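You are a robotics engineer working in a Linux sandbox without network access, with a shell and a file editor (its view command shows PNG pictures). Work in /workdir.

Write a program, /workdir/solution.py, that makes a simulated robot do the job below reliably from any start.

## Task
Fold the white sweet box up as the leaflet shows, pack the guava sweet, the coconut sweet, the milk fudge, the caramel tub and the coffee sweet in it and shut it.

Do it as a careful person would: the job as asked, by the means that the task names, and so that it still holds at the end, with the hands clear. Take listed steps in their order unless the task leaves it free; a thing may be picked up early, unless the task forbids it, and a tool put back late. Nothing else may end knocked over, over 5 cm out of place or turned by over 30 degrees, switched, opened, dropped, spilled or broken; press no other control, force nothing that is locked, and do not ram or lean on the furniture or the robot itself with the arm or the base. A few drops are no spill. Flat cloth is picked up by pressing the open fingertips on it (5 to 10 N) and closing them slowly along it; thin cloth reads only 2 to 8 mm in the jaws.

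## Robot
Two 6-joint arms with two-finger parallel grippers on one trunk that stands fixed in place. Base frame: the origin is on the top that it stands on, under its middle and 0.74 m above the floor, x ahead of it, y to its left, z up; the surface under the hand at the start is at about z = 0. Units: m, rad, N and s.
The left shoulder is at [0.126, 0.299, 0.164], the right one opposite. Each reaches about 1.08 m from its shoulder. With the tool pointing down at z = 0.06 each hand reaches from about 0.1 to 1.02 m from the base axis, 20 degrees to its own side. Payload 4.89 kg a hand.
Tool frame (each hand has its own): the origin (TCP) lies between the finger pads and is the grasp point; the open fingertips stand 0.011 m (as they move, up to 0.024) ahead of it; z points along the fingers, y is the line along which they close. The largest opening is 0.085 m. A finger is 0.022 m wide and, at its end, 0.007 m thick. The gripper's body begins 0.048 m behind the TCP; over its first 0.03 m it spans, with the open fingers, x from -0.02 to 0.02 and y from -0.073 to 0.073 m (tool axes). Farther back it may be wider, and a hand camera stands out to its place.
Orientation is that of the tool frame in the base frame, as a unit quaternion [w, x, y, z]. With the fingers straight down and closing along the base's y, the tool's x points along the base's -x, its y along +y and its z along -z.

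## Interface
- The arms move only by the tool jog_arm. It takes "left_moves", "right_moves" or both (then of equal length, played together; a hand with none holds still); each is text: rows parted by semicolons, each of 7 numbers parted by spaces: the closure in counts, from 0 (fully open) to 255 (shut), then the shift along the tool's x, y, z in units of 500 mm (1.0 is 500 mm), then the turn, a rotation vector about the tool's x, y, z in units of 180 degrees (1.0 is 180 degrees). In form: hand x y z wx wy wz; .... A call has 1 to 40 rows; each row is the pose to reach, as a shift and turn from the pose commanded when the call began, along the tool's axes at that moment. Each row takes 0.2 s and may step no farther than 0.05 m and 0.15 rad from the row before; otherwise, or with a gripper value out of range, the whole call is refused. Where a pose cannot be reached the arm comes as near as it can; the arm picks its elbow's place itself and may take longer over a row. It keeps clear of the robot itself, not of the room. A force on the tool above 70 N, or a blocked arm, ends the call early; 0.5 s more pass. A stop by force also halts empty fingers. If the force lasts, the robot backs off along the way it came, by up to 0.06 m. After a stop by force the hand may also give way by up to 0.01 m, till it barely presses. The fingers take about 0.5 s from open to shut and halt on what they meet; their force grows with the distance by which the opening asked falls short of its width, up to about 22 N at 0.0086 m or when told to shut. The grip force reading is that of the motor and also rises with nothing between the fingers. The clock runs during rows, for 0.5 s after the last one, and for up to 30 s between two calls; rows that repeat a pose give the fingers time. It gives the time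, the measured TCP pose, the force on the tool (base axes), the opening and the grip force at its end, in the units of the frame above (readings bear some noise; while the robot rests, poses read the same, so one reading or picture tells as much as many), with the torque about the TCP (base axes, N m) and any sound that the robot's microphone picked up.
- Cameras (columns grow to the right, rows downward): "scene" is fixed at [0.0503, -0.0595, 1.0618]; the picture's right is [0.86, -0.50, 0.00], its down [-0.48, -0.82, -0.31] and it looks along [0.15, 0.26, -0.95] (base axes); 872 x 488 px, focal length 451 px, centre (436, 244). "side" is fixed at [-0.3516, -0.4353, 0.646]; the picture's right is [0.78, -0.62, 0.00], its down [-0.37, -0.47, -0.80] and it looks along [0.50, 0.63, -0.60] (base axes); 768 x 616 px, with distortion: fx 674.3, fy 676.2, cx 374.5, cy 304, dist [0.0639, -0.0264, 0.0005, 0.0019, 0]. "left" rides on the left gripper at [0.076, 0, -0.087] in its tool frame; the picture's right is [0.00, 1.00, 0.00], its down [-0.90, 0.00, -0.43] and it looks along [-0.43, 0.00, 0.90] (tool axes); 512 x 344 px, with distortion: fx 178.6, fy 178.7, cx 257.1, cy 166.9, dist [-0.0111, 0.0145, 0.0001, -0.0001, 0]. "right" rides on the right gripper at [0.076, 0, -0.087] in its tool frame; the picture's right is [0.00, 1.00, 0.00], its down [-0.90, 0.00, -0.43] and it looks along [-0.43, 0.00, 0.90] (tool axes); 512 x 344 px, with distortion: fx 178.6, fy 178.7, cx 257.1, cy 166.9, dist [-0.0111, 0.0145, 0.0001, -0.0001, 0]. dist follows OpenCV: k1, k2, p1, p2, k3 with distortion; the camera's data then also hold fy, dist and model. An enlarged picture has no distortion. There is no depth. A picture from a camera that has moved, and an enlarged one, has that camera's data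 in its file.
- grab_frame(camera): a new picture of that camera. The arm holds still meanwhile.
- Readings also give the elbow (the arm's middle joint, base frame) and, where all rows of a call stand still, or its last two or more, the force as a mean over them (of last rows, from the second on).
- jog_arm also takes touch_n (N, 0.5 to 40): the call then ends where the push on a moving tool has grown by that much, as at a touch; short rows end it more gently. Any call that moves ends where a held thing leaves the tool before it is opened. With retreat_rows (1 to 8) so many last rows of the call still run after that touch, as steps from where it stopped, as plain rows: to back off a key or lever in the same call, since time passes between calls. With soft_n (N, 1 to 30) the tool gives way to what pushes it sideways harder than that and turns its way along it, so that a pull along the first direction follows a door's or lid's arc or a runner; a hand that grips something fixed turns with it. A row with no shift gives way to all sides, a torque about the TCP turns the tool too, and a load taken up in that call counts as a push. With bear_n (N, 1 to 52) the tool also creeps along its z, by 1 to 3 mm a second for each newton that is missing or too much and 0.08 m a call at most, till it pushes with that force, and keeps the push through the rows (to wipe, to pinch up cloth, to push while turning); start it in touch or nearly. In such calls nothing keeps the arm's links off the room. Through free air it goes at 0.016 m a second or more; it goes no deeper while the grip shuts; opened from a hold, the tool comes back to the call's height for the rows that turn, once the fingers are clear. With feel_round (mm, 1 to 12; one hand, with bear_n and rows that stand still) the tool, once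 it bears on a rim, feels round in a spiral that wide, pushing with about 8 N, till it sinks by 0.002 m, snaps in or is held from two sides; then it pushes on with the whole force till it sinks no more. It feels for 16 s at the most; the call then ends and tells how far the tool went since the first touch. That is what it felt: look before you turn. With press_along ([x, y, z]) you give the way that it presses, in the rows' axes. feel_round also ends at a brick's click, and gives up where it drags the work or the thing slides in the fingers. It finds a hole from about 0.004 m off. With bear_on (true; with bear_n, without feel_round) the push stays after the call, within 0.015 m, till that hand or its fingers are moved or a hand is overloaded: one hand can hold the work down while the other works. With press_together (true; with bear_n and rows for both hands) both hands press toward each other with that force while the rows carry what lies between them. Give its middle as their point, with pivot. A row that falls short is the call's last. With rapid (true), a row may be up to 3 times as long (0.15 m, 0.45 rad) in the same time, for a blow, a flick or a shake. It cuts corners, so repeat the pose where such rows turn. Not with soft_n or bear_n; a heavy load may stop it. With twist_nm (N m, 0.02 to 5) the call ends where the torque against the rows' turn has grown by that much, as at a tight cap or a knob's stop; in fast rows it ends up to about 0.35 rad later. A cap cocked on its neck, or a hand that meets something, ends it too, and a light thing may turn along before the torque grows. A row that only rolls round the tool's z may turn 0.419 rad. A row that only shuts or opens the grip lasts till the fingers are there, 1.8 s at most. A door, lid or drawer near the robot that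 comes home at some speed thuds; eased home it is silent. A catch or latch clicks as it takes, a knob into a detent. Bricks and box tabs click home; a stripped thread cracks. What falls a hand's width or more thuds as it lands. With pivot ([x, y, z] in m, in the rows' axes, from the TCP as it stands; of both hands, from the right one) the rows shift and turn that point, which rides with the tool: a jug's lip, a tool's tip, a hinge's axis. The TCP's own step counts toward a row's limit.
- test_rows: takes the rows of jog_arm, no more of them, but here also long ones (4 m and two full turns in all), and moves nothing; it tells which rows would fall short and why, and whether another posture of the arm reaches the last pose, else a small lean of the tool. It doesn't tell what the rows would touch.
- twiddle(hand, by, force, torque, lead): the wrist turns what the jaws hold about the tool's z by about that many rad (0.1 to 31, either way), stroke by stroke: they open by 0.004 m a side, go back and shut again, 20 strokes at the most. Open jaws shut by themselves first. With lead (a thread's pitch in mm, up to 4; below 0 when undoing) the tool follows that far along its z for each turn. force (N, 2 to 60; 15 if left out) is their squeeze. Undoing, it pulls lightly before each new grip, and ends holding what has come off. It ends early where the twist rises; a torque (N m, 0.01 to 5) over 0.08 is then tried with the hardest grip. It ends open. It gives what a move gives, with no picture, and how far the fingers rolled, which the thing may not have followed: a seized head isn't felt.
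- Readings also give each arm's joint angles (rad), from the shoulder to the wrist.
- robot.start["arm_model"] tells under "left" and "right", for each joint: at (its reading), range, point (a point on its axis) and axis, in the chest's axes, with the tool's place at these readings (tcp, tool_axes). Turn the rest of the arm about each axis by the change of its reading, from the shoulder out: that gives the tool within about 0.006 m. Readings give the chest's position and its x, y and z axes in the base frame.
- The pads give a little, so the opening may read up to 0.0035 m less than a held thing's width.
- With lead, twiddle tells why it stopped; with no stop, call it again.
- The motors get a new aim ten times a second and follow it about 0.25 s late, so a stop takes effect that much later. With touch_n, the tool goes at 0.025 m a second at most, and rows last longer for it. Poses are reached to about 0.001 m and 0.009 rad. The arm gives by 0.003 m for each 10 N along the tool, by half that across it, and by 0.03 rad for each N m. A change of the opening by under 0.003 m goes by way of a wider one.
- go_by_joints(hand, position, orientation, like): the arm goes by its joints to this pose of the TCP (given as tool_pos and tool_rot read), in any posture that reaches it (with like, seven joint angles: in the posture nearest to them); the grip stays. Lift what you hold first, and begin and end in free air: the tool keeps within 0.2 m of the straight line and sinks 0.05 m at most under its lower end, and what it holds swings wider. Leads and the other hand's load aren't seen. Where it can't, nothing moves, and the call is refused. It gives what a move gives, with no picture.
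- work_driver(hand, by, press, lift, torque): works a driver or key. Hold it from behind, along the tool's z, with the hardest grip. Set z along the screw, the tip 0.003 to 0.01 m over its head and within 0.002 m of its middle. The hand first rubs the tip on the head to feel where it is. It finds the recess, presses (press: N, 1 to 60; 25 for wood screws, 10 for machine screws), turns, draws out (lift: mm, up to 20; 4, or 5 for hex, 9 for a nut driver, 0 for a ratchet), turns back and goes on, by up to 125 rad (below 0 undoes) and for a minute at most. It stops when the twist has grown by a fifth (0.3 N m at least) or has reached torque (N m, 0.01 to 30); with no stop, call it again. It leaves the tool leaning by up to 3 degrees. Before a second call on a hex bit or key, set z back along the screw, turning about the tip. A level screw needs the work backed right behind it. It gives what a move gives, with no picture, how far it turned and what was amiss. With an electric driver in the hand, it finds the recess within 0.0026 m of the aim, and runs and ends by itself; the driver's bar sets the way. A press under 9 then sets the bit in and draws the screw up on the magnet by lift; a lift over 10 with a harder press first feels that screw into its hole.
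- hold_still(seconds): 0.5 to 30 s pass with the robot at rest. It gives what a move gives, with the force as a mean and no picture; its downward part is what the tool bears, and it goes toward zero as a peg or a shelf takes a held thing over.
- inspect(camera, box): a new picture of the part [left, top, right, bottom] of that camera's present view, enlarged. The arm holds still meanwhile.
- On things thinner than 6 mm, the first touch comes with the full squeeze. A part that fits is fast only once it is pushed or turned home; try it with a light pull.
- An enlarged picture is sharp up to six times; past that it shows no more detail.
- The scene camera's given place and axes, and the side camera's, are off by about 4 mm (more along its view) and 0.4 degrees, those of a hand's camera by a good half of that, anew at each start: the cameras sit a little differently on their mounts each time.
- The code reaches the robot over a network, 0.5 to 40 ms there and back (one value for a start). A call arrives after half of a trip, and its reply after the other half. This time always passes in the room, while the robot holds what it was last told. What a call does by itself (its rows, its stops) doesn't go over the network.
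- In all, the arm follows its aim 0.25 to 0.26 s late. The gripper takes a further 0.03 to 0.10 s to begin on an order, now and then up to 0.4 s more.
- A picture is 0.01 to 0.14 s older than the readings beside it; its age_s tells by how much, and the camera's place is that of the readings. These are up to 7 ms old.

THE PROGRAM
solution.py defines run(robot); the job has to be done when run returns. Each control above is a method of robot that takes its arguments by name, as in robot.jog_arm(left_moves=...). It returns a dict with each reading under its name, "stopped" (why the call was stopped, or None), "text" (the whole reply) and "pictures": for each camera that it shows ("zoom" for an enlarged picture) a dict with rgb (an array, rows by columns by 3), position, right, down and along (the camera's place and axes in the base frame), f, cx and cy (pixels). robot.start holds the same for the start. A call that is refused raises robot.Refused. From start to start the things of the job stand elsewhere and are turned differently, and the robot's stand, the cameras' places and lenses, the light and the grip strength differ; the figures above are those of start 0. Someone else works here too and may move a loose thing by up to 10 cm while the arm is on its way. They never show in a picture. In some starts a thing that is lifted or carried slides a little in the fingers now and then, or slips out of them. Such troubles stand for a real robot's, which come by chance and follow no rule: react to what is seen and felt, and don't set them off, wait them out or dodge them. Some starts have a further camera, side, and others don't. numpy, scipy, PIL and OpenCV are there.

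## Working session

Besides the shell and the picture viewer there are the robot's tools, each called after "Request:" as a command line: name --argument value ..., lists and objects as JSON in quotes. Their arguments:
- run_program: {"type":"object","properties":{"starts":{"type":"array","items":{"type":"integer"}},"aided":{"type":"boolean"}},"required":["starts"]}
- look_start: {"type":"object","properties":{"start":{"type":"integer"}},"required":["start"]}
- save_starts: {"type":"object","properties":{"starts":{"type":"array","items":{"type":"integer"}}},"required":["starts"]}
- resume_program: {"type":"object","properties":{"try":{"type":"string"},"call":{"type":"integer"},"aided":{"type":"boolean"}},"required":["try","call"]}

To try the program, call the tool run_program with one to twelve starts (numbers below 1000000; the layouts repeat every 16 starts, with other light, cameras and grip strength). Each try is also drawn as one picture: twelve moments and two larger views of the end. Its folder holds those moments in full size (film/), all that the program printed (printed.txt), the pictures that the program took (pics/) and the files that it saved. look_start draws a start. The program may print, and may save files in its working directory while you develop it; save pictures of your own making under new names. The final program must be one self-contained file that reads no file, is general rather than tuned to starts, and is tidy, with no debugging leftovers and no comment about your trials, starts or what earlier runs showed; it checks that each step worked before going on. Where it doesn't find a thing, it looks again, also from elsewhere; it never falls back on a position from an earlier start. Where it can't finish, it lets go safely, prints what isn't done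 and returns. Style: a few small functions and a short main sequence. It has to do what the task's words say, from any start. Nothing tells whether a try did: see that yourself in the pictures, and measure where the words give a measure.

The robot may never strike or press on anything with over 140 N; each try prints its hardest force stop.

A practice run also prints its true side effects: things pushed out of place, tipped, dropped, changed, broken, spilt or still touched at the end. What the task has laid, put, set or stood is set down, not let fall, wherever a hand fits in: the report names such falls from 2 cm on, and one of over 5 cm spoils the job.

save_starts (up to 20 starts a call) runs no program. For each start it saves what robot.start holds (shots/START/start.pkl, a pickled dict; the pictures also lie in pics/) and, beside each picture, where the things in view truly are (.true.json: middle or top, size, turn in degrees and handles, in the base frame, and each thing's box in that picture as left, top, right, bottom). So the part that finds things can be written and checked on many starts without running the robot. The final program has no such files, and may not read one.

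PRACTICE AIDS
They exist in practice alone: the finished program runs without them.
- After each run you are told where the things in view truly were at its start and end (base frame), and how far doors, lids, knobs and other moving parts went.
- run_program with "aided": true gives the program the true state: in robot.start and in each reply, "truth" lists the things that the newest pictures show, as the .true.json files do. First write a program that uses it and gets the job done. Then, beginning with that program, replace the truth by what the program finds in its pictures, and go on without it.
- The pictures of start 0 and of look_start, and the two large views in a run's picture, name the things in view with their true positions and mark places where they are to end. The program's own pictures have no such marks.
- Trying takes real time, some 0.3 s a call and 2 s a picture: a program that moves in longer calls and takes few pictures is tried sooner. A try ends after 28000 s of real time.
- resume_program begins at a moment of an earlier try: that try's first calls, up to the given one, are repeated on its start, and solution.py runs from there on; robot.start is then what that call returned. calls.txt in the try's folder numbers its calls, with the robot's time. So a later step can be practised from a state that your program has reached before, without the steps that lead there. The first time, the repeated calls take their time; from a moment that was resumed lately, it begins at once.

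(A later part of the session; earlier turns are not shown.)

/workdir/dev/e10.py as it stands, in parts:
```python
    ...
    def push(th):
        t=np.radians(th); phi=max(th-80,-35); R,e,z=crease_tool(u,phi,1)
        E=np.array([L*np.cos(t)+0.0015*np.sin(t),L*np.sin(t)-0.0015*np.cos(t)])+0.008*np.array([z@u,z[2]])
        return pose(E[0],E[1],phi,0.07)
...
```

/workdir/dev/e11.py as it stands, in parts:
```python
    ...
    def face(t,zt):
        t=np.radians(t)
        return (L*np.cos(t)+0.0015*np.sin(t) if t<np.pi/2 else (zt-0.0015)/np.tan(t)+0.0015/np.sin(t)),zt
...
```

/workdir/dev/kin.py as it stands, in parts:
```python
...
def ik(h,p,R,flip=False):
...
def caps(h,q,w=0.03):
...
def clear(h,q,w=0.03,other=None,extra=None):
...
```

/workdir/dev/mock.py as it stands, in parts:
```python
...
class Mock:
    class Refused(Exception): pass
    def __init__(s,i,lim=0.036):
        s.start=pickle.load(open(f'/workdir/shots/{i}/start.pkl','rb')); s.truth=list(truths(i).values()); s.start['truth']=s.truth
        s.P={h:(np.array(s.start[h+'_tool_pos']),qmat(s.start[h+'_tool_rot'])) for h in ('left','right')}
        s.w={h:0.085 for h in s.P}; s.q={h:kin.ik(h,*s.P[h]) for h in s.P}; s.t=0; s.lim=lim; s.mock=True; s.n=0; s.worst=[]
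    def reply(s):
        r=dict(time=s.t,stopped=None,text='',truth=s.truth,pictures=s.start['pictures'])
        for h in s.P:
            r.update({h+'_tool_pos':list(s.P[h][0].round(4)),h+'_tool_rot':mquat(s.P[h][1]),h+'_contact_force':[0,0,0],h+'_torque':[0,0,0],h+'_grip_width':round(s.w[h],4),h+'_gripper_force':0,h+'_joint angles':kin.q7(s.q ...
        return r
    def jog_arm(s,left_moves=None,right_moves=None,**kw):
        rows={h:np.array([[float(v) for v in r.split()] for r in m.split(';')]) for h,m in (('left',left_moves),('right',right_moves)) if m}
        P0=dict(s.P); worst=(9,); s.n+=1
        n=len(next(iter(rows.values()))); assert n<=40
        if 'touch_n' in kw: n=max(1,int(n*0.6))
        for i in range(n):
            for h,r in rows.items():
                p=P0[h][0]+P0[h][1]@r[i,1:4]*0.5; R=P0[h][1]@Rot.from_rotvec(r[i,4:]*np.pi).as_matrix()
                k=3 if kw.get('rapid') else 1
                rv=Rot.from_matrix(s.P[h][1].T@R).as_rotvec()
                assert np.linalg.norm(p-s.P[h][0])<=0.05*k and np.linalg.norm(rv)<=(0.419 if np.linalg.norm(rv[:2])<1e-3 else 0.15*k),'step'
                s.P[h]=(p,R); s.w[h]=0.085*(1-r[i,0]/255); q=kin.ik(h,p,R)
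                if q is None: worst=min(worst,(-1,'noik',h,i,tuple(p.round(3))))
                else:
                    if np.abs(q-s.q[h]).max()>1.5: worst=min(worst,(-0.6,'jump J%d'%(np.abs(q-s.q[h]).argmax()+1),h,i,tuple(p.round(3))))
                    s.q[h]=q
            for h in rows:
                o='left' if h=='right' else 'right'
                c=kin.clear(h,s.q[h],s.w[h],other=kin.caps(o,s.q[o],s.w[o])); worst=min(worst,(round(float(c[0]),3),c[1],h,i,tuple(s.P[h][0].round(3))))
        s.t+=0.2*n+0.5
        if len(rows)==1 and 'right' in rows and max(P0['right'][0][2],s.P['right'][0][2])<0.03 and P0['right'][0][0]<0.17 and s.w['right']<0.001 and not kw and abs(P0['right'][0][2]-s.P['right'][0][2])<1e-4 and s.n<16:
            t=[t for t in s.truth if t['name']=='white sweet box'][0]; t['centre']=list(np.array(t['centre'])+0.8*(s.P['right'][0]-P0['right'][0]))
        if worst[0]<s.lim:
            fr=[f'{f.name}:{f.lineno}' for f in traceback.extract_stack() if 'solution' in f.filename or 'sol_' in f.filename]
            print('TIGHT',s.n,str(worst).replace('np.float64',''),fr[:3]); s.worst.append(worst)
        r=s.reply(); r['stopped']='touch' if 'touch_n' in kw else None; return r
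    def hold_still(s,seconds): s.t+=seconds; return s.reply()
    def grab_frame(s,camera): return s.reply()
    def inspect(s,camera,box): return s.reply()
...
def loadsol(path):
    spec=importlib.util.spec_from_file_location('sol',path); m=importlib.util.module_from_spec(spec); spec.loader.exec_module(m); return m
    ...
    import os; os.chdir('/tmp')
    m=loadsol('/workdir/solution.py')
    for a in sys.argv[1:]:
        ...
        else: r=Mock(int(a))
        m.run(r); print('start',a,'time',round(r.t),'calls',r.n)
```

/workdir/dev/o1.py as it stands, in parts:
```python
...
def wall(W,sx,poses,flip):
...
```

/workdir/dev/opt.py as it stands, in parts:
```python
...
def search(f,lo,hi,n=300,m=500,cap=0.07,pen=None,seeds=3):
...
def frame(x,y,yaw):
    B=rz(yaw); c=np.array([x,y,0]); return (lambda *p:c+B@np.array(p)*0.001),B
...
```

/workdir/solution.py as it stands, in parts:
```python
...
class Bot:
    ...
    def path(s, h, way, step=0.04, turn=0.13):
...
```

```bash
mkdir -p /workdir/src && cd /workdir/src && cat > a_core.py <<'E'
"""Fold the sweet box as its leaflet shows, pack the five sweets in it and shut it.

The box's own frame has its origin in the middle of the base, x across the side walls and
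y toward the front wall. Lengths within a Frame are in mm, all angles in degrees.
"""
import re

import cv2
import numpy as np
from scipy.spatial.transform import Rotation

HANDS = ("left", "right")
OTHER = {"left": "right", "right": "left"}
SIDE = {"left": -1, "right": 1}     # the side wall that each hand works on
UP = np.array([0.0, 0.0, 1.0])
DOWN = np.diag([-1.0, 1.0, -1.0])   # tool axes with the fingers straight down
SHUT = 255
STAY = None                         # a waypoint that repeats the one before


class Failed(Exception):
    """A step did not come out as it should."""


def require(condition, trouble):
    if not condition:
        raise Failed(trouble)


# ---------------------------------------------------------------- poses

def about(axis, degrees):
    return Rotation.from_euler(axis, degrees, degrees=True).as_matrix()


def sin(degrees):
    return np.sin(np.radians(degrees))


def cos(degrees):
    return np.cos(np.radians(degrees))


def tip_reach(gap):
    """How far (m) the fingertips stand ahead of the TCP with the jaws gap mm apart."""
    return (np.sqrt(57.5 ** 2 - (gap / 2 - 5.7) ** 2) - 33.5) / 1000


def closure(gap):
    return int(np.clip(round(SHUT * (1 - gap / 85)), 0, SHUT))


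def jaws(tips, along, across, gap=0):
    """The waypoint with the fingertips' middle at tips, pointing along, closing across."""
    axes = np.column_stack([np.cross(across, along), across, along])
    return tips - along * tip_reach(gap), axes, closure(gap)


def shut(pose):
    return pose[0], pose[1], SHUT


def shifted(pose, by):
    return pose[0] + by, pose[1], pose[2]


class Frame:
    """A level frame on the table, with its origin at (x, y) m."""

    def __init__(self, x, y, yaw):
        self.origin, self.yaw, self.axes = np.array([x, y, 0.0]), yaw, about("z", yaw)

    def point(self, *mm):
        return self.origin + self.axes @ mm / 1000

    def local(self, point):
        return (point - self.origin) @ self.axes * 1000

    def moved(self, x, y, yaw=0):
        return Frame(*self.point(x, y, 0)[:2], self.yaw + yaw)

    def tool(self, x, y, z, yaw=0, lean_x=0, lean_y=0, gap=0):
        """Fingers down with their lowest corner at z, the wrist leaning toward +x and +y."""
        lean = Rotation.from_rotvec(np.radians([-lean_y, lean_x, 0])).as_matrix()
        axes = self.axes @ lean @ about("z", yaw) @ DOWN
        corner = 11 * abs(axes[2, 0]) + 4.2 * abs(axes[2, 1])
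        return jaws(self.point(x, y, z + corner), axes[:, 2], axes[:, 1], gap)


TABLE = Frame(0, 0, 0)


# ---------------------------------------------------------------- moving

def rows_through(start, way, step, turn):
    """Cut a list of waypoints into rows that the arm accepts."""
    rows = []
    for goal in way:
        goal = start if goal is STAY else goal
        shift = goal[0] - start[0]
        swing = Rotation.from_matrix(start[1].T @ goal[1]).as_rotvec()
        count = max(1, int(np.ceil(max(np.linalg.norm(shift) / step, np.linalg.norm(swing) / turn) - 1e-6)))
        rows += [(start[0] + shift * k, start[1] @ Rotation.from_rotvec(swing * k).as_matrix(), goal[2])
                 for k in np.arange(1, count + 1) / count]
        start = goal
    return rows


def row_text(start, rows):
    def numbers(row):
        swing = Rotation.from_matrix(start[1].T @ row[1]).as_rotvec()
        return np.r_[(row[0] - start[0]) @ start[1] / 0.5, swing / np.pi]
    return ";".join(f"{row[2]} " + " ".join(f"{n:.6f}" for n in numbers(row)) for row in rows)


class Arms:
    """Moves the hands through waypoints (position, axes, closure) in the base frame."""

    def __init__(self, robot):
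        self.robot, self.now = robot, robot.start
        self.goal = {hand: (*self.pose(hand), closure(self.gap(hand))) for hand in HANDS}
        self.aim = dict(self.goal)      # what the robot holds; a stop parts it from the goal
        restore(self)  # dev

    def pose(self, hand):
        w, x, y, z = self.now[hand + "_tool_rot"]
        return np.array(self.now[hand + "_tool_pos"]), Rotation.from_quat([x, y, z, w]).as_matrix()

    def gap(self, hand):
        return self.now[hand + "_grip_width"] * 1000

    def force(self, hand):
        return np.array(self.now[hand + "_contact_force"])

    def tips(self, hand):
        position, axes = self.pose(hand)
        return position + axes[:, 2] * tip_reach(self.gap(hand))

    def wait(self, seconds):
        self.now = self.robot.hold_still(seconds=seconds)

    def rise(self, hand, mm=85):
        self.go(hand, shifted(self.goal[hand], UP * mm / 1000))

    def go(self, hand, *way, step=0.04, turn=0.13):
        """Card that springs off a finger ends a call as a lost load does: the rest is then sent anew."""
        rows = rows_through(self.aim[hand], way, step, turn)
        for _ in range(len(rows) // 40 + 6):
            done = self.play(hand, rows[:40])
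            rows = rows_through(self.aim[hand], rows[done:], 0.045, 0.145)
            if not rows:
                return
        raise Failed(f"the {hand} hand keeps being stopped")

    def play(self, hand, rows):
        """Send one call, and give the number of rows that it finished."""
        moves, other = {hand: rows}, OTHER[hand]
        if self.aim[other] is not self.goal[other]:
            moves[other] = [self.goal[other]] * len(rows)
        self.now = self.robot.jog_arm(**{h + "_moves": row_text(self.aim[h], moves[h]) for h in moves})
        for h in moves:
            self.aim[h] = self.goal[h] = moves[h][-1]
        stop = self.now["stopped"]
        short = "out of reach" in self.now["text"] and np.linalg.norm(self.pose(hand)[0] - rows[-1][0]) > 0.004
        if stop or short:
            self.aim.update({h: (*self.pose(h), self.goal[h][2]) for h in (HANDS if stop else [hand])})
        keep(self)  # dev
        if short or stop and "left the tool" not in stop:
            self.goal = dict(self.aim)
            raise Failed(stop or f"the {hand} hand cannot reach its place")
        row = re.search(r"row (\d+)", stop or "")
        return int(row[1]) - 1 if row else len(rows)
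E
cat > z_dev.py <<'E'


def log(*a):
    with open('log.txt', 'a') as f: print(*a, file=f)
def truth_line(r):
    out = []
    for t in r.get('truth') or []:
        n = t['name']
        if n == 'white sweet box': out.append(f"BOX {[round(v*1000) for v in t['centre']]} {(t['yaw']%360)-180:.0f} t{t['tilt']}")
        elif 'now' in t and abs(t['now']) > 0.7: out.append(f"{''.join(w[0] for w in n[16:].split())}={t['now']:.0f}")
    return '; '.join(out[:1] + sorted(out[1:]))
def thing(r, n): return next((t for t in r.get('truth') or [] if t['name'] == n), None)
def extra(r):
    keys = ('time', 'left_', 'right_', 'chest', 'left joints', 'right joints', 'head')
    return ' | '.join(l for l in r['text'].split('\n') if l and not l.startswith(keys) and 'stops so far' not in l)
def say(arms, tag, h):
    L = arms.now
    log(f"[{L['time']:.1f}] {tag} {h[0]}: p={np.round(arms.pose(h)[0]*1000).astype(int).tolist()} F={np.round(arms.force(h),1).tolist()} w={arms.gap(h):.1f} || {truth_line(L)}".replace(', ', ','))
def keep(arms, **more):
    import json
    r = arms.now
    if extra(r) and not more: log(f"   [{r['time']:.1f}] !", extra(r)[:170])
    d = {k: v for k, v in r.items() if k not in ('pictures', 'text')}
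    d.update(goal=arms.goal, aim=arms.aim, same={h: arms.aim[h] is arms.goal[h] for h in HANDS}, **more)
    with open('states.txt', 'a') as f: print(json.dumps(d, default=lambda a: np.asarray(a).tolist()), file=f)
def restore(arms):
    import glob, json
    L = arms.now
    if L['time'] <= 0: return
    for f in sorted(glob.glob('/workdir/runs/*/states.txt'))[::-1]:
        m = [r for r in map(json.loads, open(f)) if 'aim' in r and abs(r['time'] - L['time']) < 0.3 and all(np.abs(np.array(r[h + '_tool_pos']) - L[h + '_tool_pos']).max() < 5e-4 for h in HANDS)]
        if m:
            m = m[-1]; un = lambda v: (np.array(v[0]), np.array(v[1]), v[2])
            arms.goal = {h: un(v) for h, v in m['goal'].items()}
            arms.aim = {h: arms.goal[h] if m['same'][h] else un(v) for h, v in m['aim'].items()}
            log('restored', f); return
    log('NOT restored')
E
cat > c_fold.py <<'E'


# ---------------------------------------------------------------- holding and carrying

PARK = {"left": TABLE.tool(-190, 200, 120, -90, -10), "right": TABLE.tool(215, 130, 130, 90, 5)}
JAWS_ACROSS_WALL = {"left": -90, "right": 90}


def park(arms, hand):
    arms.rise(hand)
    arms.go(hand, PARK[hand])


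def pin(arms, hand, box, x, y, posture, depth=6.5):
    """Hold the base down with the shut fingers; posture is (yaw, lean_x, lean_y) on the table."""
    spot = Frame(*box.point(x, y, 0)[:2], 0)
    touch = spot.tool(0, 0, 3, *posture)
    inward = touch[1][:, 2] / -touch[1][2, 2] * [0.75, 0.75, 1] / 1000
    arms.go(hand, *[spot.tool(0, 0, z, *posture) for z in (85, 10, 7, 5, 3)],
            *[shifted(touch, inward * mm) for mm in (2, 4, 3 + depth)], STAY)
    say(arms, 'pin', hand)  # dev
    require(arms.force(hand)[2] > 4 and arms.tips(hand)[2] < 0.02, "the base is not held down")


def pinch(arms, hand, what, *way, least=1.5, most=5.5):
    """Go along way, shut the jaws at its end and check that card is between them."""
    arms.go(hand, *way[:-1], shut(way[-1]), STAY, STAY)
    say(arms, 'pinch ' + what, hand)  # dev
    require(least < arms.gap(hand) < most, f"the {what} is not between the fingers")


def frames_through(box, *goals):
    frames = []
    for goal in goals:
        count = 1 + int(abs(goal.yaw - box.yaw) / 6)
        frames += [Frame(*(box.origin + (goal.origin - box.origin) * k)[:2], box.yaw + (goal.yaw - box.yaw) * k)
                   for k in np.arange(1, count + 1) / count]
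        box = goal
    return frames


class WallGrip:
    """One hand's grip on its side wall, at y along it, by which the box is slid and turned."""

    def __init__(self, arms, hand, box, y, lean_y, lean):
        self.arms, self.hand, self.box, self.y, self.lean_y, self.lean = arms, hand, box, y, lean_y, lean
        pinch(arms, hand, "side wall", self.pose(box, 85, 40), STAY, *[self.pose(box, 22, gap) for gap in (40, 20, 8, 3)])

    def pose(self, box, height, gap, lean=None, out=0):
        side = SIDE[self.hand]
        position, axes, grip = box.tool(0, 0, height, JAWS_ACROSS_WALL[self.hand], 0, self.lean_y, gap)
        tilt = box.axes @ about("y", side * (self.lean if lean is None else lean)) @ box.axes.T
        return box.point(side * (91.5 + out), self.y, 1.5) + tilt @ (position - box.origin), tilt @ axes, grip

    def carry(self, *goals, lean=None):
        frames = frames_through(self.box, *goals)
        leans = np.linspace(self.lean, self.lean if lean is None else lean, len(frames) + 1)[1:]
        self.arms.go(self.hand, *[shut(self.pose(frame, 22, 3, k)) for frame, k in zip(frames, leans)], STAY, step=0.015)
        say(self.arms, 'carried', self.hand)  # dev
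        self.box, self.lean = frames[-1], leans[-1]
        return self.box

    def release(self):
        out = 10 - self.lean / 2
        self.arms.go(self.hand, self.pose(self.box, 22, 12), self.pose(self.box, 22, 44, out=out), STAY,
                     self.pose(self.box, 85, 44, out=out))
        say(self.arms, 'released', self.hand)  # dev


def front_grip(box, z, gap):
    return box.tool(40, 81, z, 180, 20, 0, gap)


def grip_front(arms, box):
    pinch(arms, "right", "front wall", front_grip(box, 80, 40), STAY,
          *[front_grip(box, 18, gap) for gap in (40, 16, 9)], least=7, most=12)


def carry_by_front(arms, box, goal):
    arms.go("right", *[shut(front_grip(frame, 18, 9)) for frame in frames_through(box, goal)], STAY, step=0.01)
    say(arms, 'carried', 'right')  # dev
    return goal


def release_front(arms, box):
    arms.go("right", front_grip(box, 18, 36), STAY, front_grip(box, 80, 36))


# ---------------------------------------------------------------- walls and ears

def feel_edge(arms, hand, hinge, length, at, push):
    """Set the fingertip down beyond a flat panel and push on its edge.

    hinge has x pointing out along the panel, and at(r, z) is the finger's pose against it.
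    Gives how much farther out than thought the edge lies, and the r and z of the push.
    """
    z = -0.3
    arms.go(hand, at(length + 7, 70), STAY, *[at(length + 7, height) for height in (8, 5, 3, 1, z)], STAY)
    while arms.force(hand)[2] < 1.2 and z > -2.5:
        z -= 0.6
        arms.go(hand, at(length + 7, z), STAY, STAY)
    r = length - 1.5
    for _ in range(8):
        arms.go(hand, at(r, z), STAY, STAY, step=0.003)
        force = arms.force(hand) @ hinge.axes[:, 0]
        if force > push:
            free = at(length, z)
            log('   edge', round(float(hinge.local(arms.pose(hand)[0])[0] - hinge.local(free[0])[0]), 1), 'r', round(r - length, 1), 'f', round(force, 1), 'z', round(z, 1))  # dev
            return hinge.local(arms.pose(hand)[0])[0] - hinge.local(free[0])[0], r, z
        r -= (1.5 * push - force) / 3.5
    raise Failed("the panel's edge is not felt")


def fold_wall(arms, hand, box, y, lean_y, lean):
    """Lever a side wall up by its edge, then crease it well past upright so that it stays."""
    side, length = SIDE[hand], 49
    hinge = box.moved(side * 91.5, y, 90 - 90 * side)

    def at(r, z, lean=-3):
        return hinge.tool(r + 4.6, 0, z, 90, lean, lean_y * side)

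    off, _, z = feel_edge(arms, hand, hinge, length, at, 8)
    hinge, box = hinge.moved(off, 0), box.moved(side * off, 0)
    arms.go(hand, *[at(length * cos(a) - 3, 0.97 * length * sin(a) + z) for a in (0, 2, 5, 9, 14, 20, 27, 33)], STAY)
    say(arms, 'first', hand)  # dev
    arms.go(hand, at(length + 4, 0.4 * length), at(length + 4, 1.5), at(length - 1, 1.5), step=0.015)
    arms.go(hand, *[at(length * cos(a) - 3, length * (sin(a) - 0.2) + 1.5) for a in (12, 16, 22, 30, 40, 50, 60)], STAY)
    say(arms, 'second', hand)  # dev
    arms.go(hand, *[at(r, z, lean) for r, z in ((-15, 33), (-35, 24), (-41, 14), (-43, 9), (-43, 6))], STAY, step=0.012)
    say(arms, 'over', hand)  # dev
    arms.wait(6)
    arms.go(hand, *[at(r, z, lean) for r, z in ((-35, 24), (-12, 34), (12, 36), (12, 75))], step=0.02)
    say(arms, 'set', hand)  # dev
    return box


def fold_ear(arms, hand, box, end, lean_y, lean_out):
    """Sweep an ear round against the inside of its wall, pinch the crease, and set the wall upright."""
    side = SIDE[hand]

    def at(inward, beyond, gap, z=9, lean=0):
        """The inner finger's place from the ear's hinge."""
        return box.tool(side * (91.5 - inward + gap / 2), end * (81 + beyond), z,
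                        JAWS_ACROSS_WALL[hand], side * lean_out * lean, lean_y, gap)

    arms.go(hand, at(-63, 38, 8, 75, 1), STAY, at(-63, 38, 8, 9, 1), STAY)
    say(arms, 'beside', hand)  # dev
    arms.go(hand, at(-32, 44, 8, 9, 1), at(-8, 46, 20, 9, 1), at(14, 42, 38, 9, 1), at(34, 26, 60, 9, 1),
            at(33, 8, 60, 9, 0.6), at(31, -10, 58, 9, 0.2), at(26, -27, 52), STAY, step=0.012)
    say(arms, 'swept', hand)  # dev
    arms.go(hand, at(15, -27, 28), at(8, -27, 14), at(5, -27, 8), STAY, STAY, STAY)
    say(arms, 'pinched', hand)  # dev
    arms.go(hand, at(19, -27, 24), at(34, -27, 38), at(50, -25, 52), STAY, at(49, -25, 52, 44), at(40, -22, 52, 52),
            at(34, -22, 52, 58), at(34, -27, 52, 38), at(49, -27, 52, 38), STAY, at(44, -27, 52, 40),
            at(40, -20, 52, 75), step=0.015)
    say(arms, 'ear', hand)  # dev


def raise_front(arms, box):
    """Lift the front panels by their outer edge till the wall stands; gives the wall's hinge."""
    hand, length = "right", 104
    hinge = box.moved(12, 84, 90)

    def at(r, z, roll=0):
        return hinge.tool(r + 5.4, 0, z, 85, -2, roll)

    off, r, z = feel_edge(arms, hand, hinge, length, at, 6)
    hinge, r = hinge.moved(off, 0), r - off
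    arms.go(hand, at(r, z + 1, 10), at(r, z + 2, 20), at(r - 0.5, z + 3, 30), STAY, STAY)
    say(arms, 'rolled', hand)  # dev
    for angles in ((8, 12, 16), (20, 25, 30), (36, 42, 48), (54, 60, 66)):
        bends = [(a, a + min(a, 22)) for a in angles]
        arms.go(hand, *[at(r - length + 51 * cos(a) + 53 * cos(b) + 1.5 * sin(b), z + 51 * sin(a) + 53 * sin(b) - 11, 30)
                        for a, b in bends], STAY, step=0.008)
        say(arms, f'up{angles[-1]}', hand)  # dev
    return hinge


def roll_over(arms, hinge):
    """Fold the rim and the inner wall down over the ears and press the tabs into their slots."""
    hand = "right"

    def at(r, z, gap=0, lean=0):
        """The place of the inner finger's face."""
        axes = hinge.axes @ about("y", lean) @ about("z", 90) @ DOWN
        return jaws(hinge.point(r + gap / 2 * cos(lean), 0, z - gap / 2 * sin(lean)), axes[:, 2], axes[:, 1], gap)

    arms.go(hand, at(10, 86), at(-11, 84, 0, 8), at(-27, 77, 0, 12), STAY, step=0.01)
    say(arms, 'up', hand)  # dev
    arms.go(hand, *[at(-27, 77, gap, 12 - gap / 10) for gap in range(6, 49, 6)], STAY)
    for place in ((-33, 68.7, 48, 7), (-36.5, 56, 48, 6), (-35.6, 43.4, 42, 4), (-30.5, 32, 35, 2),
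                  (-27, 22, 31), (-27, 13, 31), (-24, 8, 27)):
        arms.go(hand, at(*place), STAY, step=0.006)
        say(arms, f'at{place[1]}', hand)  # dev
        require(arms.force(hand)[2] < 22, "the inner wall does not go down")
    arms.go(hand, shut(at(-25.5, 7, 27)), STAY, STAY, step=0.006)
    say(arms, 'squeeze', hand)  # dev
    arms.go(hand, at(-16, 8, 30), STAY, STAY, STAY, at(-18, 75, 30))
    say(arms, 'open', hand)  # dev
    arms.go(hand, *[hinge.tool(-5, 12, z, 90) for z in (75, 75, 75, 57)])
    for z in (54, 51, 49, 47, 45):
        arms.go(hand, hinge.tool(-5, 12, z, 90), STAY, STAY)
        say(arms, f'rim{z}', hand)  # dev
    arms.rise(hand, 35)


# ---------------------------------------------------------------- the lid

def lid_frame(box, back, bend):
    """The lid's hinge and axes, with the back wall raised by back and the lid bent on by bend."""
    return box.point(0, -84 - 49 * cos(back), 1.5 + 49 * sin(back)), box.axes @ about("x", -back - bend)


def on_flap(box, back, bend, fold, r, gap, x=0):
    hinge, lid = lid_frame(box, back, bend)
    flap = lid @ about("x", -fold)
    return jaws(hinge + (lid @ [x, -158, 0] - flap[:, 1] * r) / 1000, flap[:, 1], flap[:, 2], gap)


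def raise_lid(arms, box):
    """Crease the back wall by swinging the lid up by its flap; it springs back to about half-way."""
    hand = "left"
    pinch(arms, hand, "lid flap", on_flap(box, 0, 0, 0, 70, 60), STAY, on_flap(box, 0, 0, 0, 18, 60), on_flap(box, 0, 0, 0, 18, 3))
    arms.go(hand, *[shut(on_flap(box, a, min(a / 2, 14), min(0, 51 - a), 18, 3)) for a in range(10, 91, 10)], STAY, step=0.03)
    say(arms, 'lid up', hand)  # dev
    arms.wait(3)
    arms.go(hand, *[shut(on_flap(box, a, a / 5 - 4, min(0, 51 - a), 18, 3)) for a in (80, 70, 60, 50, 45)], STAY, step=0.03)
    arms.go(hand, on_flap(box, 45, 5, 0, 18, 85), STAY, on_flap(box, 45, 5, 0, 70, 85))
    say(arms, 'free', hand)  # dev


def fold_wing(arms, box, side):
    hand = "left"
    hinge, lid = lid_frame(box, 45, 5)

    def at(fold, gap=3, off=0):
        wing = lid @ about("y", -side * fold)
        along = wing @ about("z", side * 10)[:, 1]
        tips = hinge + (lid @ [side * 88, -116, 0] + wing[:, 0] * side * 36 - along * off) / 1000
        return jaws(tips, along, -side * wing[:, 2], gap)

    pinch(arms, hand, "lid wing", at(0, 85, 95), STAY, at(0, 85), at(0))
    arms.go(hand, *[shut(at(a)) for a in (*range(8, 145, 8), 151, 158)], STAY, turn=0.14)
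    say(arms, 'rolled', hand)  # dev
    arms.wait(10)
    arms.go(hand, *[shut(at(a)) for a in range(150, 105, -8)], STAY, turn=0.14)
    arms.go(hand, at(102, 30), at(94, 30), STAY, at(94, 30, 95))
    say(arms, 'free', hand)  # dev


def fold_flap(arms, box):
    """Crease the flap only part of the way: its spring is what keeps the lid shut."""
    hand = "left"

    def at(back, fold, r=22, gap=3):
        return on_flap(box, back, 3, fold, r, gap, x=40)

    pinch(arms, hand, "lid flap", at(42, 0, 75, 85), at(42, -32, 70, 85), STAY, at(42, -32, 22, 85), at(42, -32))
    arms.go(hand, *[shut(at(np.interp(a, (40, 100), (42, 28)), a)) for a in np.linspace(-24, 100, 18)], STAY, turn=0.14)
    say(arms, 'bent', hand)  # dev
    arms.wait(3)
    arms.go(hand, *[shut(at(np.interp(a, (65, 100), (38, 28)), a)) for a in np.linspace(100, 65, 6)],
            at(38, 60, 22, 40), STAY, at(38, 60, 75, 40))
    say(arms, 'free', hand)  # dev


def behind_lid(box, back, bend, along, rise, off=0):
    """The shut fingers, raised by rise, with their tips on the lid's outer face."""
    hinge, lid = lid_frame(box, back, bend)
    axes = box.axes @ about("x", -rise)
    depth = 1.5 + off + 4.2 * abs(cos(back + bend - rise))
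    return jaws(hinge + lid @ [0, -along, -depth] / 1000, axes[:, 1], axes[:, 2])


def on_lid(box, slope, beyond, tilt, gap=0, off=0):
    """One finger on top of the nearly shut lid, beyond mm short of its front edge."""
    hinge, lid = lid_frame(box, 88, 92 - slope)
    axes = lid @ about("x", tilt)
    tips = hinge + (lid @ [0, beyond - 158, -1.5] + axes[:, 2] * gap / 2 - axes[:, 1] * off) / 1000
    return jaws(tips, axes[:, 1], axes[:, 2], gap)


def astride_flap(box, slope, fold, tilt, off=0):
    """One finger on the lid and the other on the flap's face, 24 mm below its crease."""
    beyond = -24 * cos(tilt + fold) / cos(tilt)
    return on_lid(box, slope, beyond, tilt, beyond * sin(tilt) + 24 * sin(tilt + fold) + 3, off)


def lower_lid(arms, box):
    """The left hand pushes the lid over while the right one keeps the box from sliding."""
    def fence(off, z):
        return box.tool(0, 94.4 + off, z, 90, 0, 40)

    arms.go("right", fence(30, 100), STAY, fence(10, 18), fence(0, 18), STAY)
    say(arms, 'fence', 'right')  # dev
    arms.go("left", behind_lid(box, 35, 0, 250, 8), behind_lid(box, 0, 0, 230, 0, 10), behind_lid(box, 0, 0, 140, 0, 10),
            behind_lid(box, 20, 0, 120, 0), behind_lid(box, 45, 0, 100, 8), STAY)
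    for stretch in (((60, 5), (75, 10), (88, 15), (90, 25), (90, 37)), ((90, 47),), ((90, 54), (90, 60), (90, 66))):
        arms.go("left", *[behind_lid(box, back, bend, np.interp(bend, (25, 66), (100, 70)), (back + bend - 5) / 5)
                          for back, bend in stretch], STAY, step=0.015)
        say(arms, f's{stretch[-1]}', 'left')  # dev
        require(np.linalg.norm(arms.force("left")) < 12, "the lid does not come down")
    arms.go("right", fence(30, 45), fence(60, 100), box.tool(0, 130, 125, 0, 0, 10, 60))


def tuck_flap(arms, box):
    """The right hand bends the flap in behind the front wall and presses the lid home."""
    hand, axes = "right", box.axes @ about("x", -25)

    def fence(y, z):
        return jaws(box.point(0, y, z), axes[:, 1], axes[:, 2])

    arms.go(hand, *[astride_flap(box, 24, 58, 68, off) for off in (25, 8, 2)], STAY)
    say(arms, 'on lid', hand)  # dev
    arms.go("left", behind_lid(box, 90, 66, 50, 30, 12), fence(-105, 75), fence(-100, 36), fence(-92, 36), fence(-88, 36), STAY)
    for place in ((23, 60, 67), (22, 70, 60), (21, 82, 51), (20, 93, 43), (19, 103, 36), (16, 103, 36), (13, 103, 36), (11.5, 101, 37)):
        arms.go(hand, astride_flap(box, *place), STAY, STAY)
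        say(arms, f'v{place}', hand)  # dev
    arms.go(hand, on_lid(box, 11, 23, 50, 36), on_lid(box, 10, 24, 70, 36), on_lid(box, 9, 25, 88, 30), on_lid(box, 9, 25, 88), STAY)
    for slope in (5, 2, 0):
        arms.go(hand, on_lid(box, slope, 25, 90 - slope), STAY)
        say(arms, f'press{slope}', hand)  # dev
    arms.wait(5)
    arms.go("left", fence(-120, 40), fence(-200, 100))
    arms.go(hand, on_lid(box, 0, 25, 90, 0, 20), STAY, on_lid(box, 0, 25, 90, 0, 90))
    say(arms, 'off', hand)  # dev
E
cat > d_main0.py <<'E'


# ---------------------------------------------------------------- aided stand-ins
def snap(arms, tag, box):
    for h in HANDS:
        r = arms.robot.grab_frame(camera=h); arms.now = r
        cam = r['pictures'][h]; keep(arms, tag=tag, cam=h)
        P = np.array([box.point(x, y, z) for x in (-150, 150) for y in (-200, 200) for z in (0, 50)]) - cam['position']
        d = np.maximum(P @ cam['along'], 0.02); uv = np.stack([P @ cam['right'] / d, P @ cam['down'] / d], 1) * cam['f'] + [cam['cx'], cam['cy']]
        lo = np.clip(uv.min(0), 0, [400, 260]); hi = np.clip(uv.max(0), lo + 80, [512, 344])
        arms.now = arms.robot.inspect(camera=h, box=[int(v) for v in (*lo, *hi)]); keep(arms, tag=tag, cam=h + ' zoom')
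def see(arms, tag, guess=None):
    t = thing(arms.now, 'white sweet box')
    if hasattr(arms.robot, 'worst') and guess: return guess
    box = Frame(*t['centre'][:2], t['yaw'] % 360 - 180)
    if SNAP and not hasattr(arms.robot, 'worst'): snap(arms, tag, box)
    return box
SNAP = True
SWEETS = {"guava sweet": (36, (-30, 25), 20), "coconut sweet": (48, (-52, -29), 20), "milk fudge": (44, (0, -29), 15),
          "caramel tub": (48, (52, -29), 15), "coffee sweet": (34, (30, 25), 15)}
def board_edge(arms):
    t = thing(arms.robot.start, 'sweets board'); a = np.radians((t['yaw'] % 180) - 90); c = t['centre']
    return min(c[0] - 0.036 - np.tan(a) * (y - c[1]) for y in np.clip([0.05, 0.35], c[1] - 0.22, c[1] + 0.22))
def pack(arms, box, name):
    width, slot, lean = SWEETS[name]; t = thing(arms.now, name) or thing(arms.robot.start, name); c = t['centre']
    yaw = (0 if width == 48 else (t['yaw'] + 45) % 90 - 45) + (-90 if c[1] > -0.06 else 90)
    sweet = Frame(c[0], c[1], yaw); place = box.moved(*slot)
    def at(F, z, gap=width): return F.tool(0, 0, z, 0, lean, 0, gap)
    arms.go('right', at(sweet, 100, width + 22), STAY)
    if SNAP and not hasattr(arms.robot, 'worst'):
        arms.now = arms.robot.grab_frame(camera='right'); keep(arms, tag=name, cam='right')
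    t = thing(arms.now, name) or t; c = t['centre']; sweet = Frame(c[0], c[1], yaw)
    pinch(arms, 'right', name, at(sweet, 100, width + 22), at(sweet, 11.5, width + 22), at(sweet, 11.5), least=width - 4, most=width + 4)
    via = [shut(at(Frame(0.27, 0.05, -90), 95))] if yaw > 0 else []
    if via: via = [shut(at(Frame(0.29, c[1] * 0.5, 0), 95))] + via
    arms.go('right', shut(at(sweet, 95)), *via, shut(at(place, 95)), STAY); say(arms, 'above', 'right')
    arms.go('right', *[shut(at(place, z)) for z in (20, 10, 7, 6)], STAY); say(arms, 'down', 'right')
    arms.go('right', at(place, 6, width + 7), STAY, STAY, at(place, 95, width + 7))
PIN_RIGHT = (30, -25, (160, 24, -10)); PIN_LEFT = (-35, 12, (-25, -25, 0)); PIN_TURNED = (-10, -66, (-88, -37, 0))
def bring_blank(arms, x):
    for i in range(9):
        box = see(arms, 'blank'); goal = np.array([min(box.origin[0], x), 0.19 + 0.0012 * box.yaw, 0]); d = goal - box.origin
        if np.linalg.norm(d) < 0.008: return box
        if box.origin[1] < 0.12:
            p = box.local(np.array([0.118, box.origin[1] - 0.03, 0])); d[0] = 0; d[1] = min(d[1], 0.1)
            pin(arms, 'right', box, p[0], p[1], (90, 24, 0), depth=1)
        else: pin(arms, 'right', box, *PIN_RIGHT, depth=1)
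        arms.go('right', shifted(arms.goal['right'], d / 0.8), STAY, step=0.012); say(arms, 'drag', 'right')
        arms.rise('right')
def job(arms):
    edge = board_edge(arms); ax = min(0.03, edge - 0.19); bx = min(0.03, edge - 0.218); px = min(0.1, edge - 0.125); log('edge', edge)
    arms.go('left', TABLE.tool(330, 270, 250, 0), TABLE.tool(100, 150, 220, -30), TABLE.tool(-100, 170, 170, -60), PARK['left'])
    arms.go('right', TABLE.tool(290, 0, 250, 0), STAY); see(arms, 'survey')
    arms.go('right', PARK['right'])
    box = bring_blank(arms, ax)
    pin(arms, 'right', box, *PIN_RIGHT); box = see(arms, 'pinned', box); box = fold_wall(arms, 'left', box, 27, -13, 8); box = see(arms, 'wall1', box); park(arms, 'right')
    g = WallGrip(arms, 'left', box, -18, -10, 6); box = g.carry(Frame(ax, 0.192, 0), lean=1); g.release()
    pin(arms, 'left', box, *PIN_LEFT); box = see(arms, 'wall1 pinned', box); box = fold_wall(arms, 'right', box, -45, 0, 3); box = see(arms, 'wall2', box)
    arms.go('left', shifted(arms.goal['left'], -arms.goal['left'][1][:, 2] * 0.005)); fold_ear(arms, 'right', box, -1, 0, 12)
    park(arms, 'left'); g = WallGrip(arms, 'right', box, 35, 8, 20); box = see(arms, 'ear1', box)
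    fold_ear(arms, 'left', box, -1, 3, 15)
    box = g.carry(Frame(ax, 0.153, 0)); box = see(arms, 'ear2', box)
    fold_ear(arms, 'left', box, 1, -10, 15)
    arms.go('left', PARK['left'], TABLE.tool(-250, 330, 150, -90, -10))
    box = g.carry(Frame(min(ax, 0.02), 0.195, -15), Frame(min(bx, 0), 0.195, -45), Frame(min(bx, 0.01), 0.195, -70), Frame(bx, 0.205, -90), lean=2)
    g.release(); arms.go('right', TABLE.tool(200, 100, 100, 0))
    pin(arms, 'left', box, *PIN_TURNED); box = see(arms, 'turned', box)
    fold_ear(arms, 'right', box, 1, 10, 10); box = see(arms, 'ear4', box)
    roll_over(arms, raise_front(arms, box)); box = see(arms, 'front', box)
    grip_front(arms, box)
    arms.rise('left', 90); arms.go('left', TABLE.tool(-200, 215, 150, -90, -45), TABLE.tool(-330, 205, 100, -90, -70))
    box = carry_by_front(arms, box, Frame(0.03, 0.195, -90)); box = see(arms, 'held', box)
    raise_lid(arms, box); see(arms, 'lid', box); fold_wing(arms, box, -1); fold_wing(arms, box, 1); see(arms, 'wings', box); fold_flap(arms, box)
    arms.go('left', TABLE.tool(-280, 200, 260, -90, -70))
    box = carry_by_front(arms, box, Frame(px, 0.195, -90)); release_front(arms, box)
    arms.go('right', TABLE.tool(250, 150, 130, 0), TABLE.tool(280, 200, 130, -90)); box = see(arms, 'open', box)
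    for n in SWEETS: pack(arms, box, n)
    box = see(arms, 'packed', box)
    lower_lid(arms, box); tuck_flap(arms, box); arms.wait(3); see(arms, 'shut', box); say(arms, 'end', 'right')
def run(robot):
    arms = Arms(robot)
    try: job(arms)
    except Failed as e: log('FAILED', e); print('FAILED', e); say(arms, 'end', 'right'); say(arms, 'end', 'left')
E
cd /workdir; cat src/a_core.py src/c_fold.py src/z_dev.py src/d_main0.py > solution.py
python3 - <<'E'
import re
s=open('/workdir/dev/mock.py').read()
s=s.replace("h+'_contact_force':[0,0,0]","h+'_contact_force':s.fake(h)")
s=s.replace("    def reply(s):","""    def fake(s,h):
        names=[f.name for f in traceback.extract_stack()]
        if 'feel_edge' in names: return [20*(1 if h=='right' else -1),0,2]
        return [0,0,10 if 'pin' in names else 0]
    def reply(s):""")
s=s.replace("        m.run(r);","        m.require=lambda *a:None; m.run(r);")
s=s.replace("if len(rows)==1 and 'right' in rows and max(P0['right'][0][2],s.P['right'][0][2])<0.03 and P0['right'][0][0]<0.17 and s.w['right']<0.001 and not kw and abs(P0['right'][0][2]-s.P['right'][0][2])<1e-4 and s.n<16:","if 'bring_blank' in [f.name for f in traceback.extract_stack()] and abs(P0['right'][0][2]-s.P['right'][0][2])<1e-4:")
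s=s.replace("fr[:3]","[f for f in fr if not f.startswith(('run','go:','play'))][:3]")
s=s.replace("lim=0.036","lim=float(__import__('os').environ.get('LIM',0.03))")
s=s.replace("        if worst[0]<s.lim:","        if worst[0]<s.lim and not (worst[1].endswith('table') and worst[4][0]<-0.13):")
open('/workdir/dev/mock.py','w').write(s)
E
python3 dev/mock.py 12 13 14 2>&1 | cut -c1-200
```

```text
TIGHT 122 (-0.6, 'jump J6', 'right', 2, ((0.099), (0.113), (0.117))) ['job:612', 'pack:564']
start 12 time 373 calls 148
TIGHT 39 (0.025, 'w1/w2(o)', 'left', 4, ((-0.056), (0.137), (0.042))) ['job:596', 'fold_ear:325']
TIGHT 115 (0.029, 'w2/tube', 'right', 3, ((0.05), (0.189), (0.031))) ['job:612', 'pack:572']
TIGHT 116 (0.029, 'w2/tube', 'right', 0, ((0.05), (0.19), (0.029))) ['job:612', 'pack:573']
TIGHT 120 (0.028, 'w2/tube', 'right', 3, ((0.05), (0.138), (0.03))) ['job:612', 'pack:572']
TIGHT 121 (0.027, 'w2/tube', 'right', 0, ((0.05), (0.138), (0.028))) ['job:612', 'pack:573']
TIGHT 122 (0.026, 'palm/base(o)', 'right', 6, ((0.202), (0.365), (0.12))) ['job:612', 'pack:564']
start 13 time 368 calls 148
TIGHT 48 (0.025, 'w1/w2(o)', 'left', 4, ((-0.055), (0.137), (0.042))) ['job:596', 'fold_ear:325']
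TIGHT 129 (0.028, 'w2/tube', 'right', 4, ((0.051), (0.138), (0.029))) ['job:612', 'pack:572']
TIGHT 130 (0.028, 'w2/tube', 'right', 0, ((0.051), (0.138), (0.028))) ['job:612', 'pack:573']
TIGHT 131 (-0.6, 'jump J6', 'right', 2, ((0.079), (0.082), (0.117))) ['job:612', 'pack:564']
start 14 time 416 calls 157
```

```bash
cd /workdir; cat > dev/k7.py <<'E'
import sys; sys.path.insert(0,'/workdir/dev')
import kin, numpy as np
from mock import loadsol
m=loadsol('/workdir/solution.py')
L=m.TABLE.tool(-280,200,260,-90,-70); oc=kin.caps('left',kin.ik('left',L[0],L[1]),0.04)
ys=np.arange(-0.4,0.58,0.06)
print('             ',' '.join(f'{y:5.2f}' for y in ys))
for x in (0.2,0.255,0.33):
  for yaw in (-90,90):
    for lean in (0,10,20,30):
        row=[]
        for y in ys:
            c=min(kin.clear('right',kin.ik('right',*m.Frame(x,y,yaw).tool(0,0,z,0,lean,0,70)[:2]),0.07,other=oc) for z in (11,95))
            row.append(c[0])
        print(x,f'{yaw:4d} {lean:2d}',' '.join(f'{v*1000:5.0f}' for v in row))
for px in (0.08,0.1):
  for slot in ((-30,25),(30,25),(-52,-29),(0,-29),(52,-29)):
    print(px,slot,[ (lean,)+tuple(np.round(v,3) if not isinstance(v,str) else v for v in min(kin.clear('right',kin.ik('right',*m.Frame(px,0.195,-90).moved(*slot).tool(0,0,z,0,lean,0,50)[:2]),0.05,other=oc) for z in (6,95))) for lean in (0,10,20)].__repr__().replace('np.float64',''))
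E
python3 dev/k7.py
```

```text
              -0.40 -0.34 -0.28 -0.22 -0.16 -0.10 -0.04  0.02  0.08  0.14  0.20  0.26  0.32  0.38  0.44  0.50  0.56
0.2  -90  0  -500  -500  -500    25    75    98    93    87    98    98    98    67    44     8     2 -1000 -1000
0.2  -90 10   -74   -73  -500  -500    32    84    98    86    99    99    99    79    52    14    -0    21 -1000
0.2  -90 20   -71   -95   -75  -500  -500    39    92    86    97    97    97    93    60    22    -0    13    15
0.2  -90 30   -75   -86  -102  -500  -500  -500    52    87    92    93    93    93    67    26     2     8    22
0.2   90  0  -500  -500  -500    25    75    82    80    79    78    78    77    77    44     8     2 -1000 -1000
0.2   90 10  -500  -500    17    66    74    74    74    74    74    75    75    75    34     3 -1000 -1000 -1000
0.2   90 20  -500     0    52    63    65    67    69    70    71    72    72    59    25 -1000 -1000 -1000 -1000
0.2   90 30  -500    31    49    54    58    62    65    67    68    69    64    41    17 -1000 -1000 -1000 -1000
0.255  -90  0  -500    -3    22    59    98    98    98    98    98    98    98    98    85    60    56 -1000 -1000
0.255  -90 10    -8    -6     3    28    67    99    99    99    99    99    99    99    94    64    55    65 -1000
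0.255  -90 20   -23   -20    -6     3    31    73    97    97    97    97    97    97    97    69    55    64 -1000
0.255  -90 30   -27   -38   -36  -500    -0    36    82    93    93    93    93    93    93    74    56    60    68
0.255   90  0  -500    -3    22    59    87    84    81    80    79    78    78    77    77    60    56 -1000 -1000
0.255   90 10  -500    12    50    77    75    74    74    74    74    74    75    75    75    57 -1000 -1000 -1000
0.255   90 20  -500    35    63    62    63    65    67    68    69    70    71    72    71 -1000 -1000 -1000 -1000
0.255   90 30    13    47    47    50    54    58    61    63    65    67    68    69 -1000 -1000 -1000 -1000 -1000
0.33  -90  0    51    61    84    98    98    98    98    98    98    98    98    98    98    98    93 -1000 -1000
0.33  -90 10    56    55    66    90    99    99    99    99    99    99    99    99    99    99    99 -1000 -1000
0.33  -90 20    67    55    55    68    92    97    97    97    97    97    97    97    97    97    97    97 -1000
0.33  -90 30    70    60    51    53    69    93    93    93    93    93    93    93    93    93    93    93    90
0.33   90  0    51    61    84    93    90    86    84    82    81    80    79    78    78    78    77 -1000 -1000
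0.33   90 10    54    76    86    80    76    75    74    74    74    74    74    74    74    75 -1000 -1000 -1000
0.33   90 20    64    72    65    63    62    63    65    66    67    68    69    70    71 -1000 -1000 -1000 -1000
0.33   90 30    59    49    46    47    50    53    56    59    61    63    65    66 -1000 -1000 -1000 -1000 -1000
0.08 (-30, 25) [(0, (0.029), 'cam/base(o)'), (10, (0.05), 'cam/base(o)'), (20, (0.073), 'w2/tube')]
0.08 (30, 25) [(0, (0.087), 'cam/base(o)'), (10, (0.071), 'w2/tube'), (20, (0.065), 'w2/tube')]
0.08 (-52, -29) [(0, (-0.001), 'cam/base(o)'), (10, (0.022), 'cam/base(o)'), (20, (0.045), 'cam/base(o)')]
0.08 (0, -29) [(0, (0.051), 'cam/base(o)'), (10, (0.043), 'w2/tube'), (20, (0.022), 'w2/tube')]
0.08 (52, -29) [(0, (0.042), 'w2/tube'), (10, (0.027), 'w2/tube'), (20, (0.031), 'w2/tube')]
0.1 (-30, 25) [(0, (0.038), 'cam/base(o)'), (10, (0.058), 'cam/base(o)'), (20, (0.08), 'cam/base(o)')]
0.1 (30, 25) [(0, (0.093), 'cam/base(o)'), (10, (0.087), 'w2/tube'), (20, (0.08), 'w2/tube')]
0.1 (-52, -29) [(0, (-0.0), 'cam/base(o)'), (10, (0.022), 'cam/base(o)'), (20, (0.046), 'cam/base(o)')]
0.1 (0, -29) [(0, (0.051), 'cam/base(o)'), (10, (0.057), 'w2/tube'), (20, (0.037), 'w2/tube')]
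0.1 (52, -29) [(0, (0.057), 'w2/tube'), (10, (0.042), 'w2/tube'), (20, (0.046), 'w2/tube')]
```

```bash
cd /workdir; python3 - <<'E'
s=open('src/d_main0.py').read()
s=s.replace('''"milk fudge": (44, (0, -29), 15),
          "caramel tub": (48, (52, -29), 15), "coffee sweet": (34, (30, 25), 15)}''','''"milk fudge": (44, (0, -29), 10),
          "caramel tub": (48, (52, -29), 0), "coffee sweet": (34, (30, 25), 20)}''')
s=s.replace("    yaw = (0 if","    lean = lean if -0.2 < c[1] < 0.4 else 20\n    yaw = (0 if").replace("c[1] > -0.06","c[1] > -0.12")
s=s.replace("""    arms.go('right', at(sweet, 100, width + 22), STAY)
""","""    via = [at(Frame(0.29, 0.05, -45), 100), at(Frame(0.3, -0.1, 45), 100)] if yaw > 0 else []
    arms.go('right', *via, at(sweet, 100, width + 22), STAY)
""")
s=s.replace("""    via = [shut(at(Frame(0.27, 0.05, -90), 95))] if yaw > 0 else []
    if via: via = [shut(at(Frame(0.29, c[1] * 0.5, 0), 95))] + via
""","").replace("*via, shut(at(place, 95))","*map(shut, via[::-1]), shut(at(place, 95))")
s=s.replace("edge - 0.19)","edge - 0.178)").replace("edge - 0.125","edge - 0.112")
open('src/d_main0.py','w').write(s)
E
cat src/a_core.py src/c_fold.py src/z_dev.py src/d_main0.py > solution.py; LIM=0.032 python3 dev/mock.py 12 13 14 9 3 2 2>&1 | cut -c1-200
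```

```text
start 12 time 366 calls 148
TIGHT 39 (0.031, 'w1/w2(o)', 'left', 4, ((-0.044), (0.137), (0.042))) ['job:596', 'fold_ear:325']
TIGHT 79 (0.031, 'cam/bracket', 'right', 5, ((0.067), (0.157), (0.043))) ['job:605', 'grip_front:247', 'pinch:199']
TIGHT 117 (0.031, 'cam/base(o)', 'right', 2, ((0.148), (0.271), (0.117))) ['job:612', 'pack:566']
TIGHT 122 (0.029, 'palm/base(o)', 'right', 6, ((0.206), (0.366), (0.12))) ['job:612', 'pack:566']
start 13 time 368 calls 148
TIGHT 88 (0.031, 'cam/bracket', 'right', 5, ((0.068), (0.157), (0.043))) ['job:605', 'grip_front:247', 'pinch:199']
start 14 time 415 calls 157
start 9 time 415 calls 157
start 3 time 368 calls 148
start 2 time 364 calls 148
```

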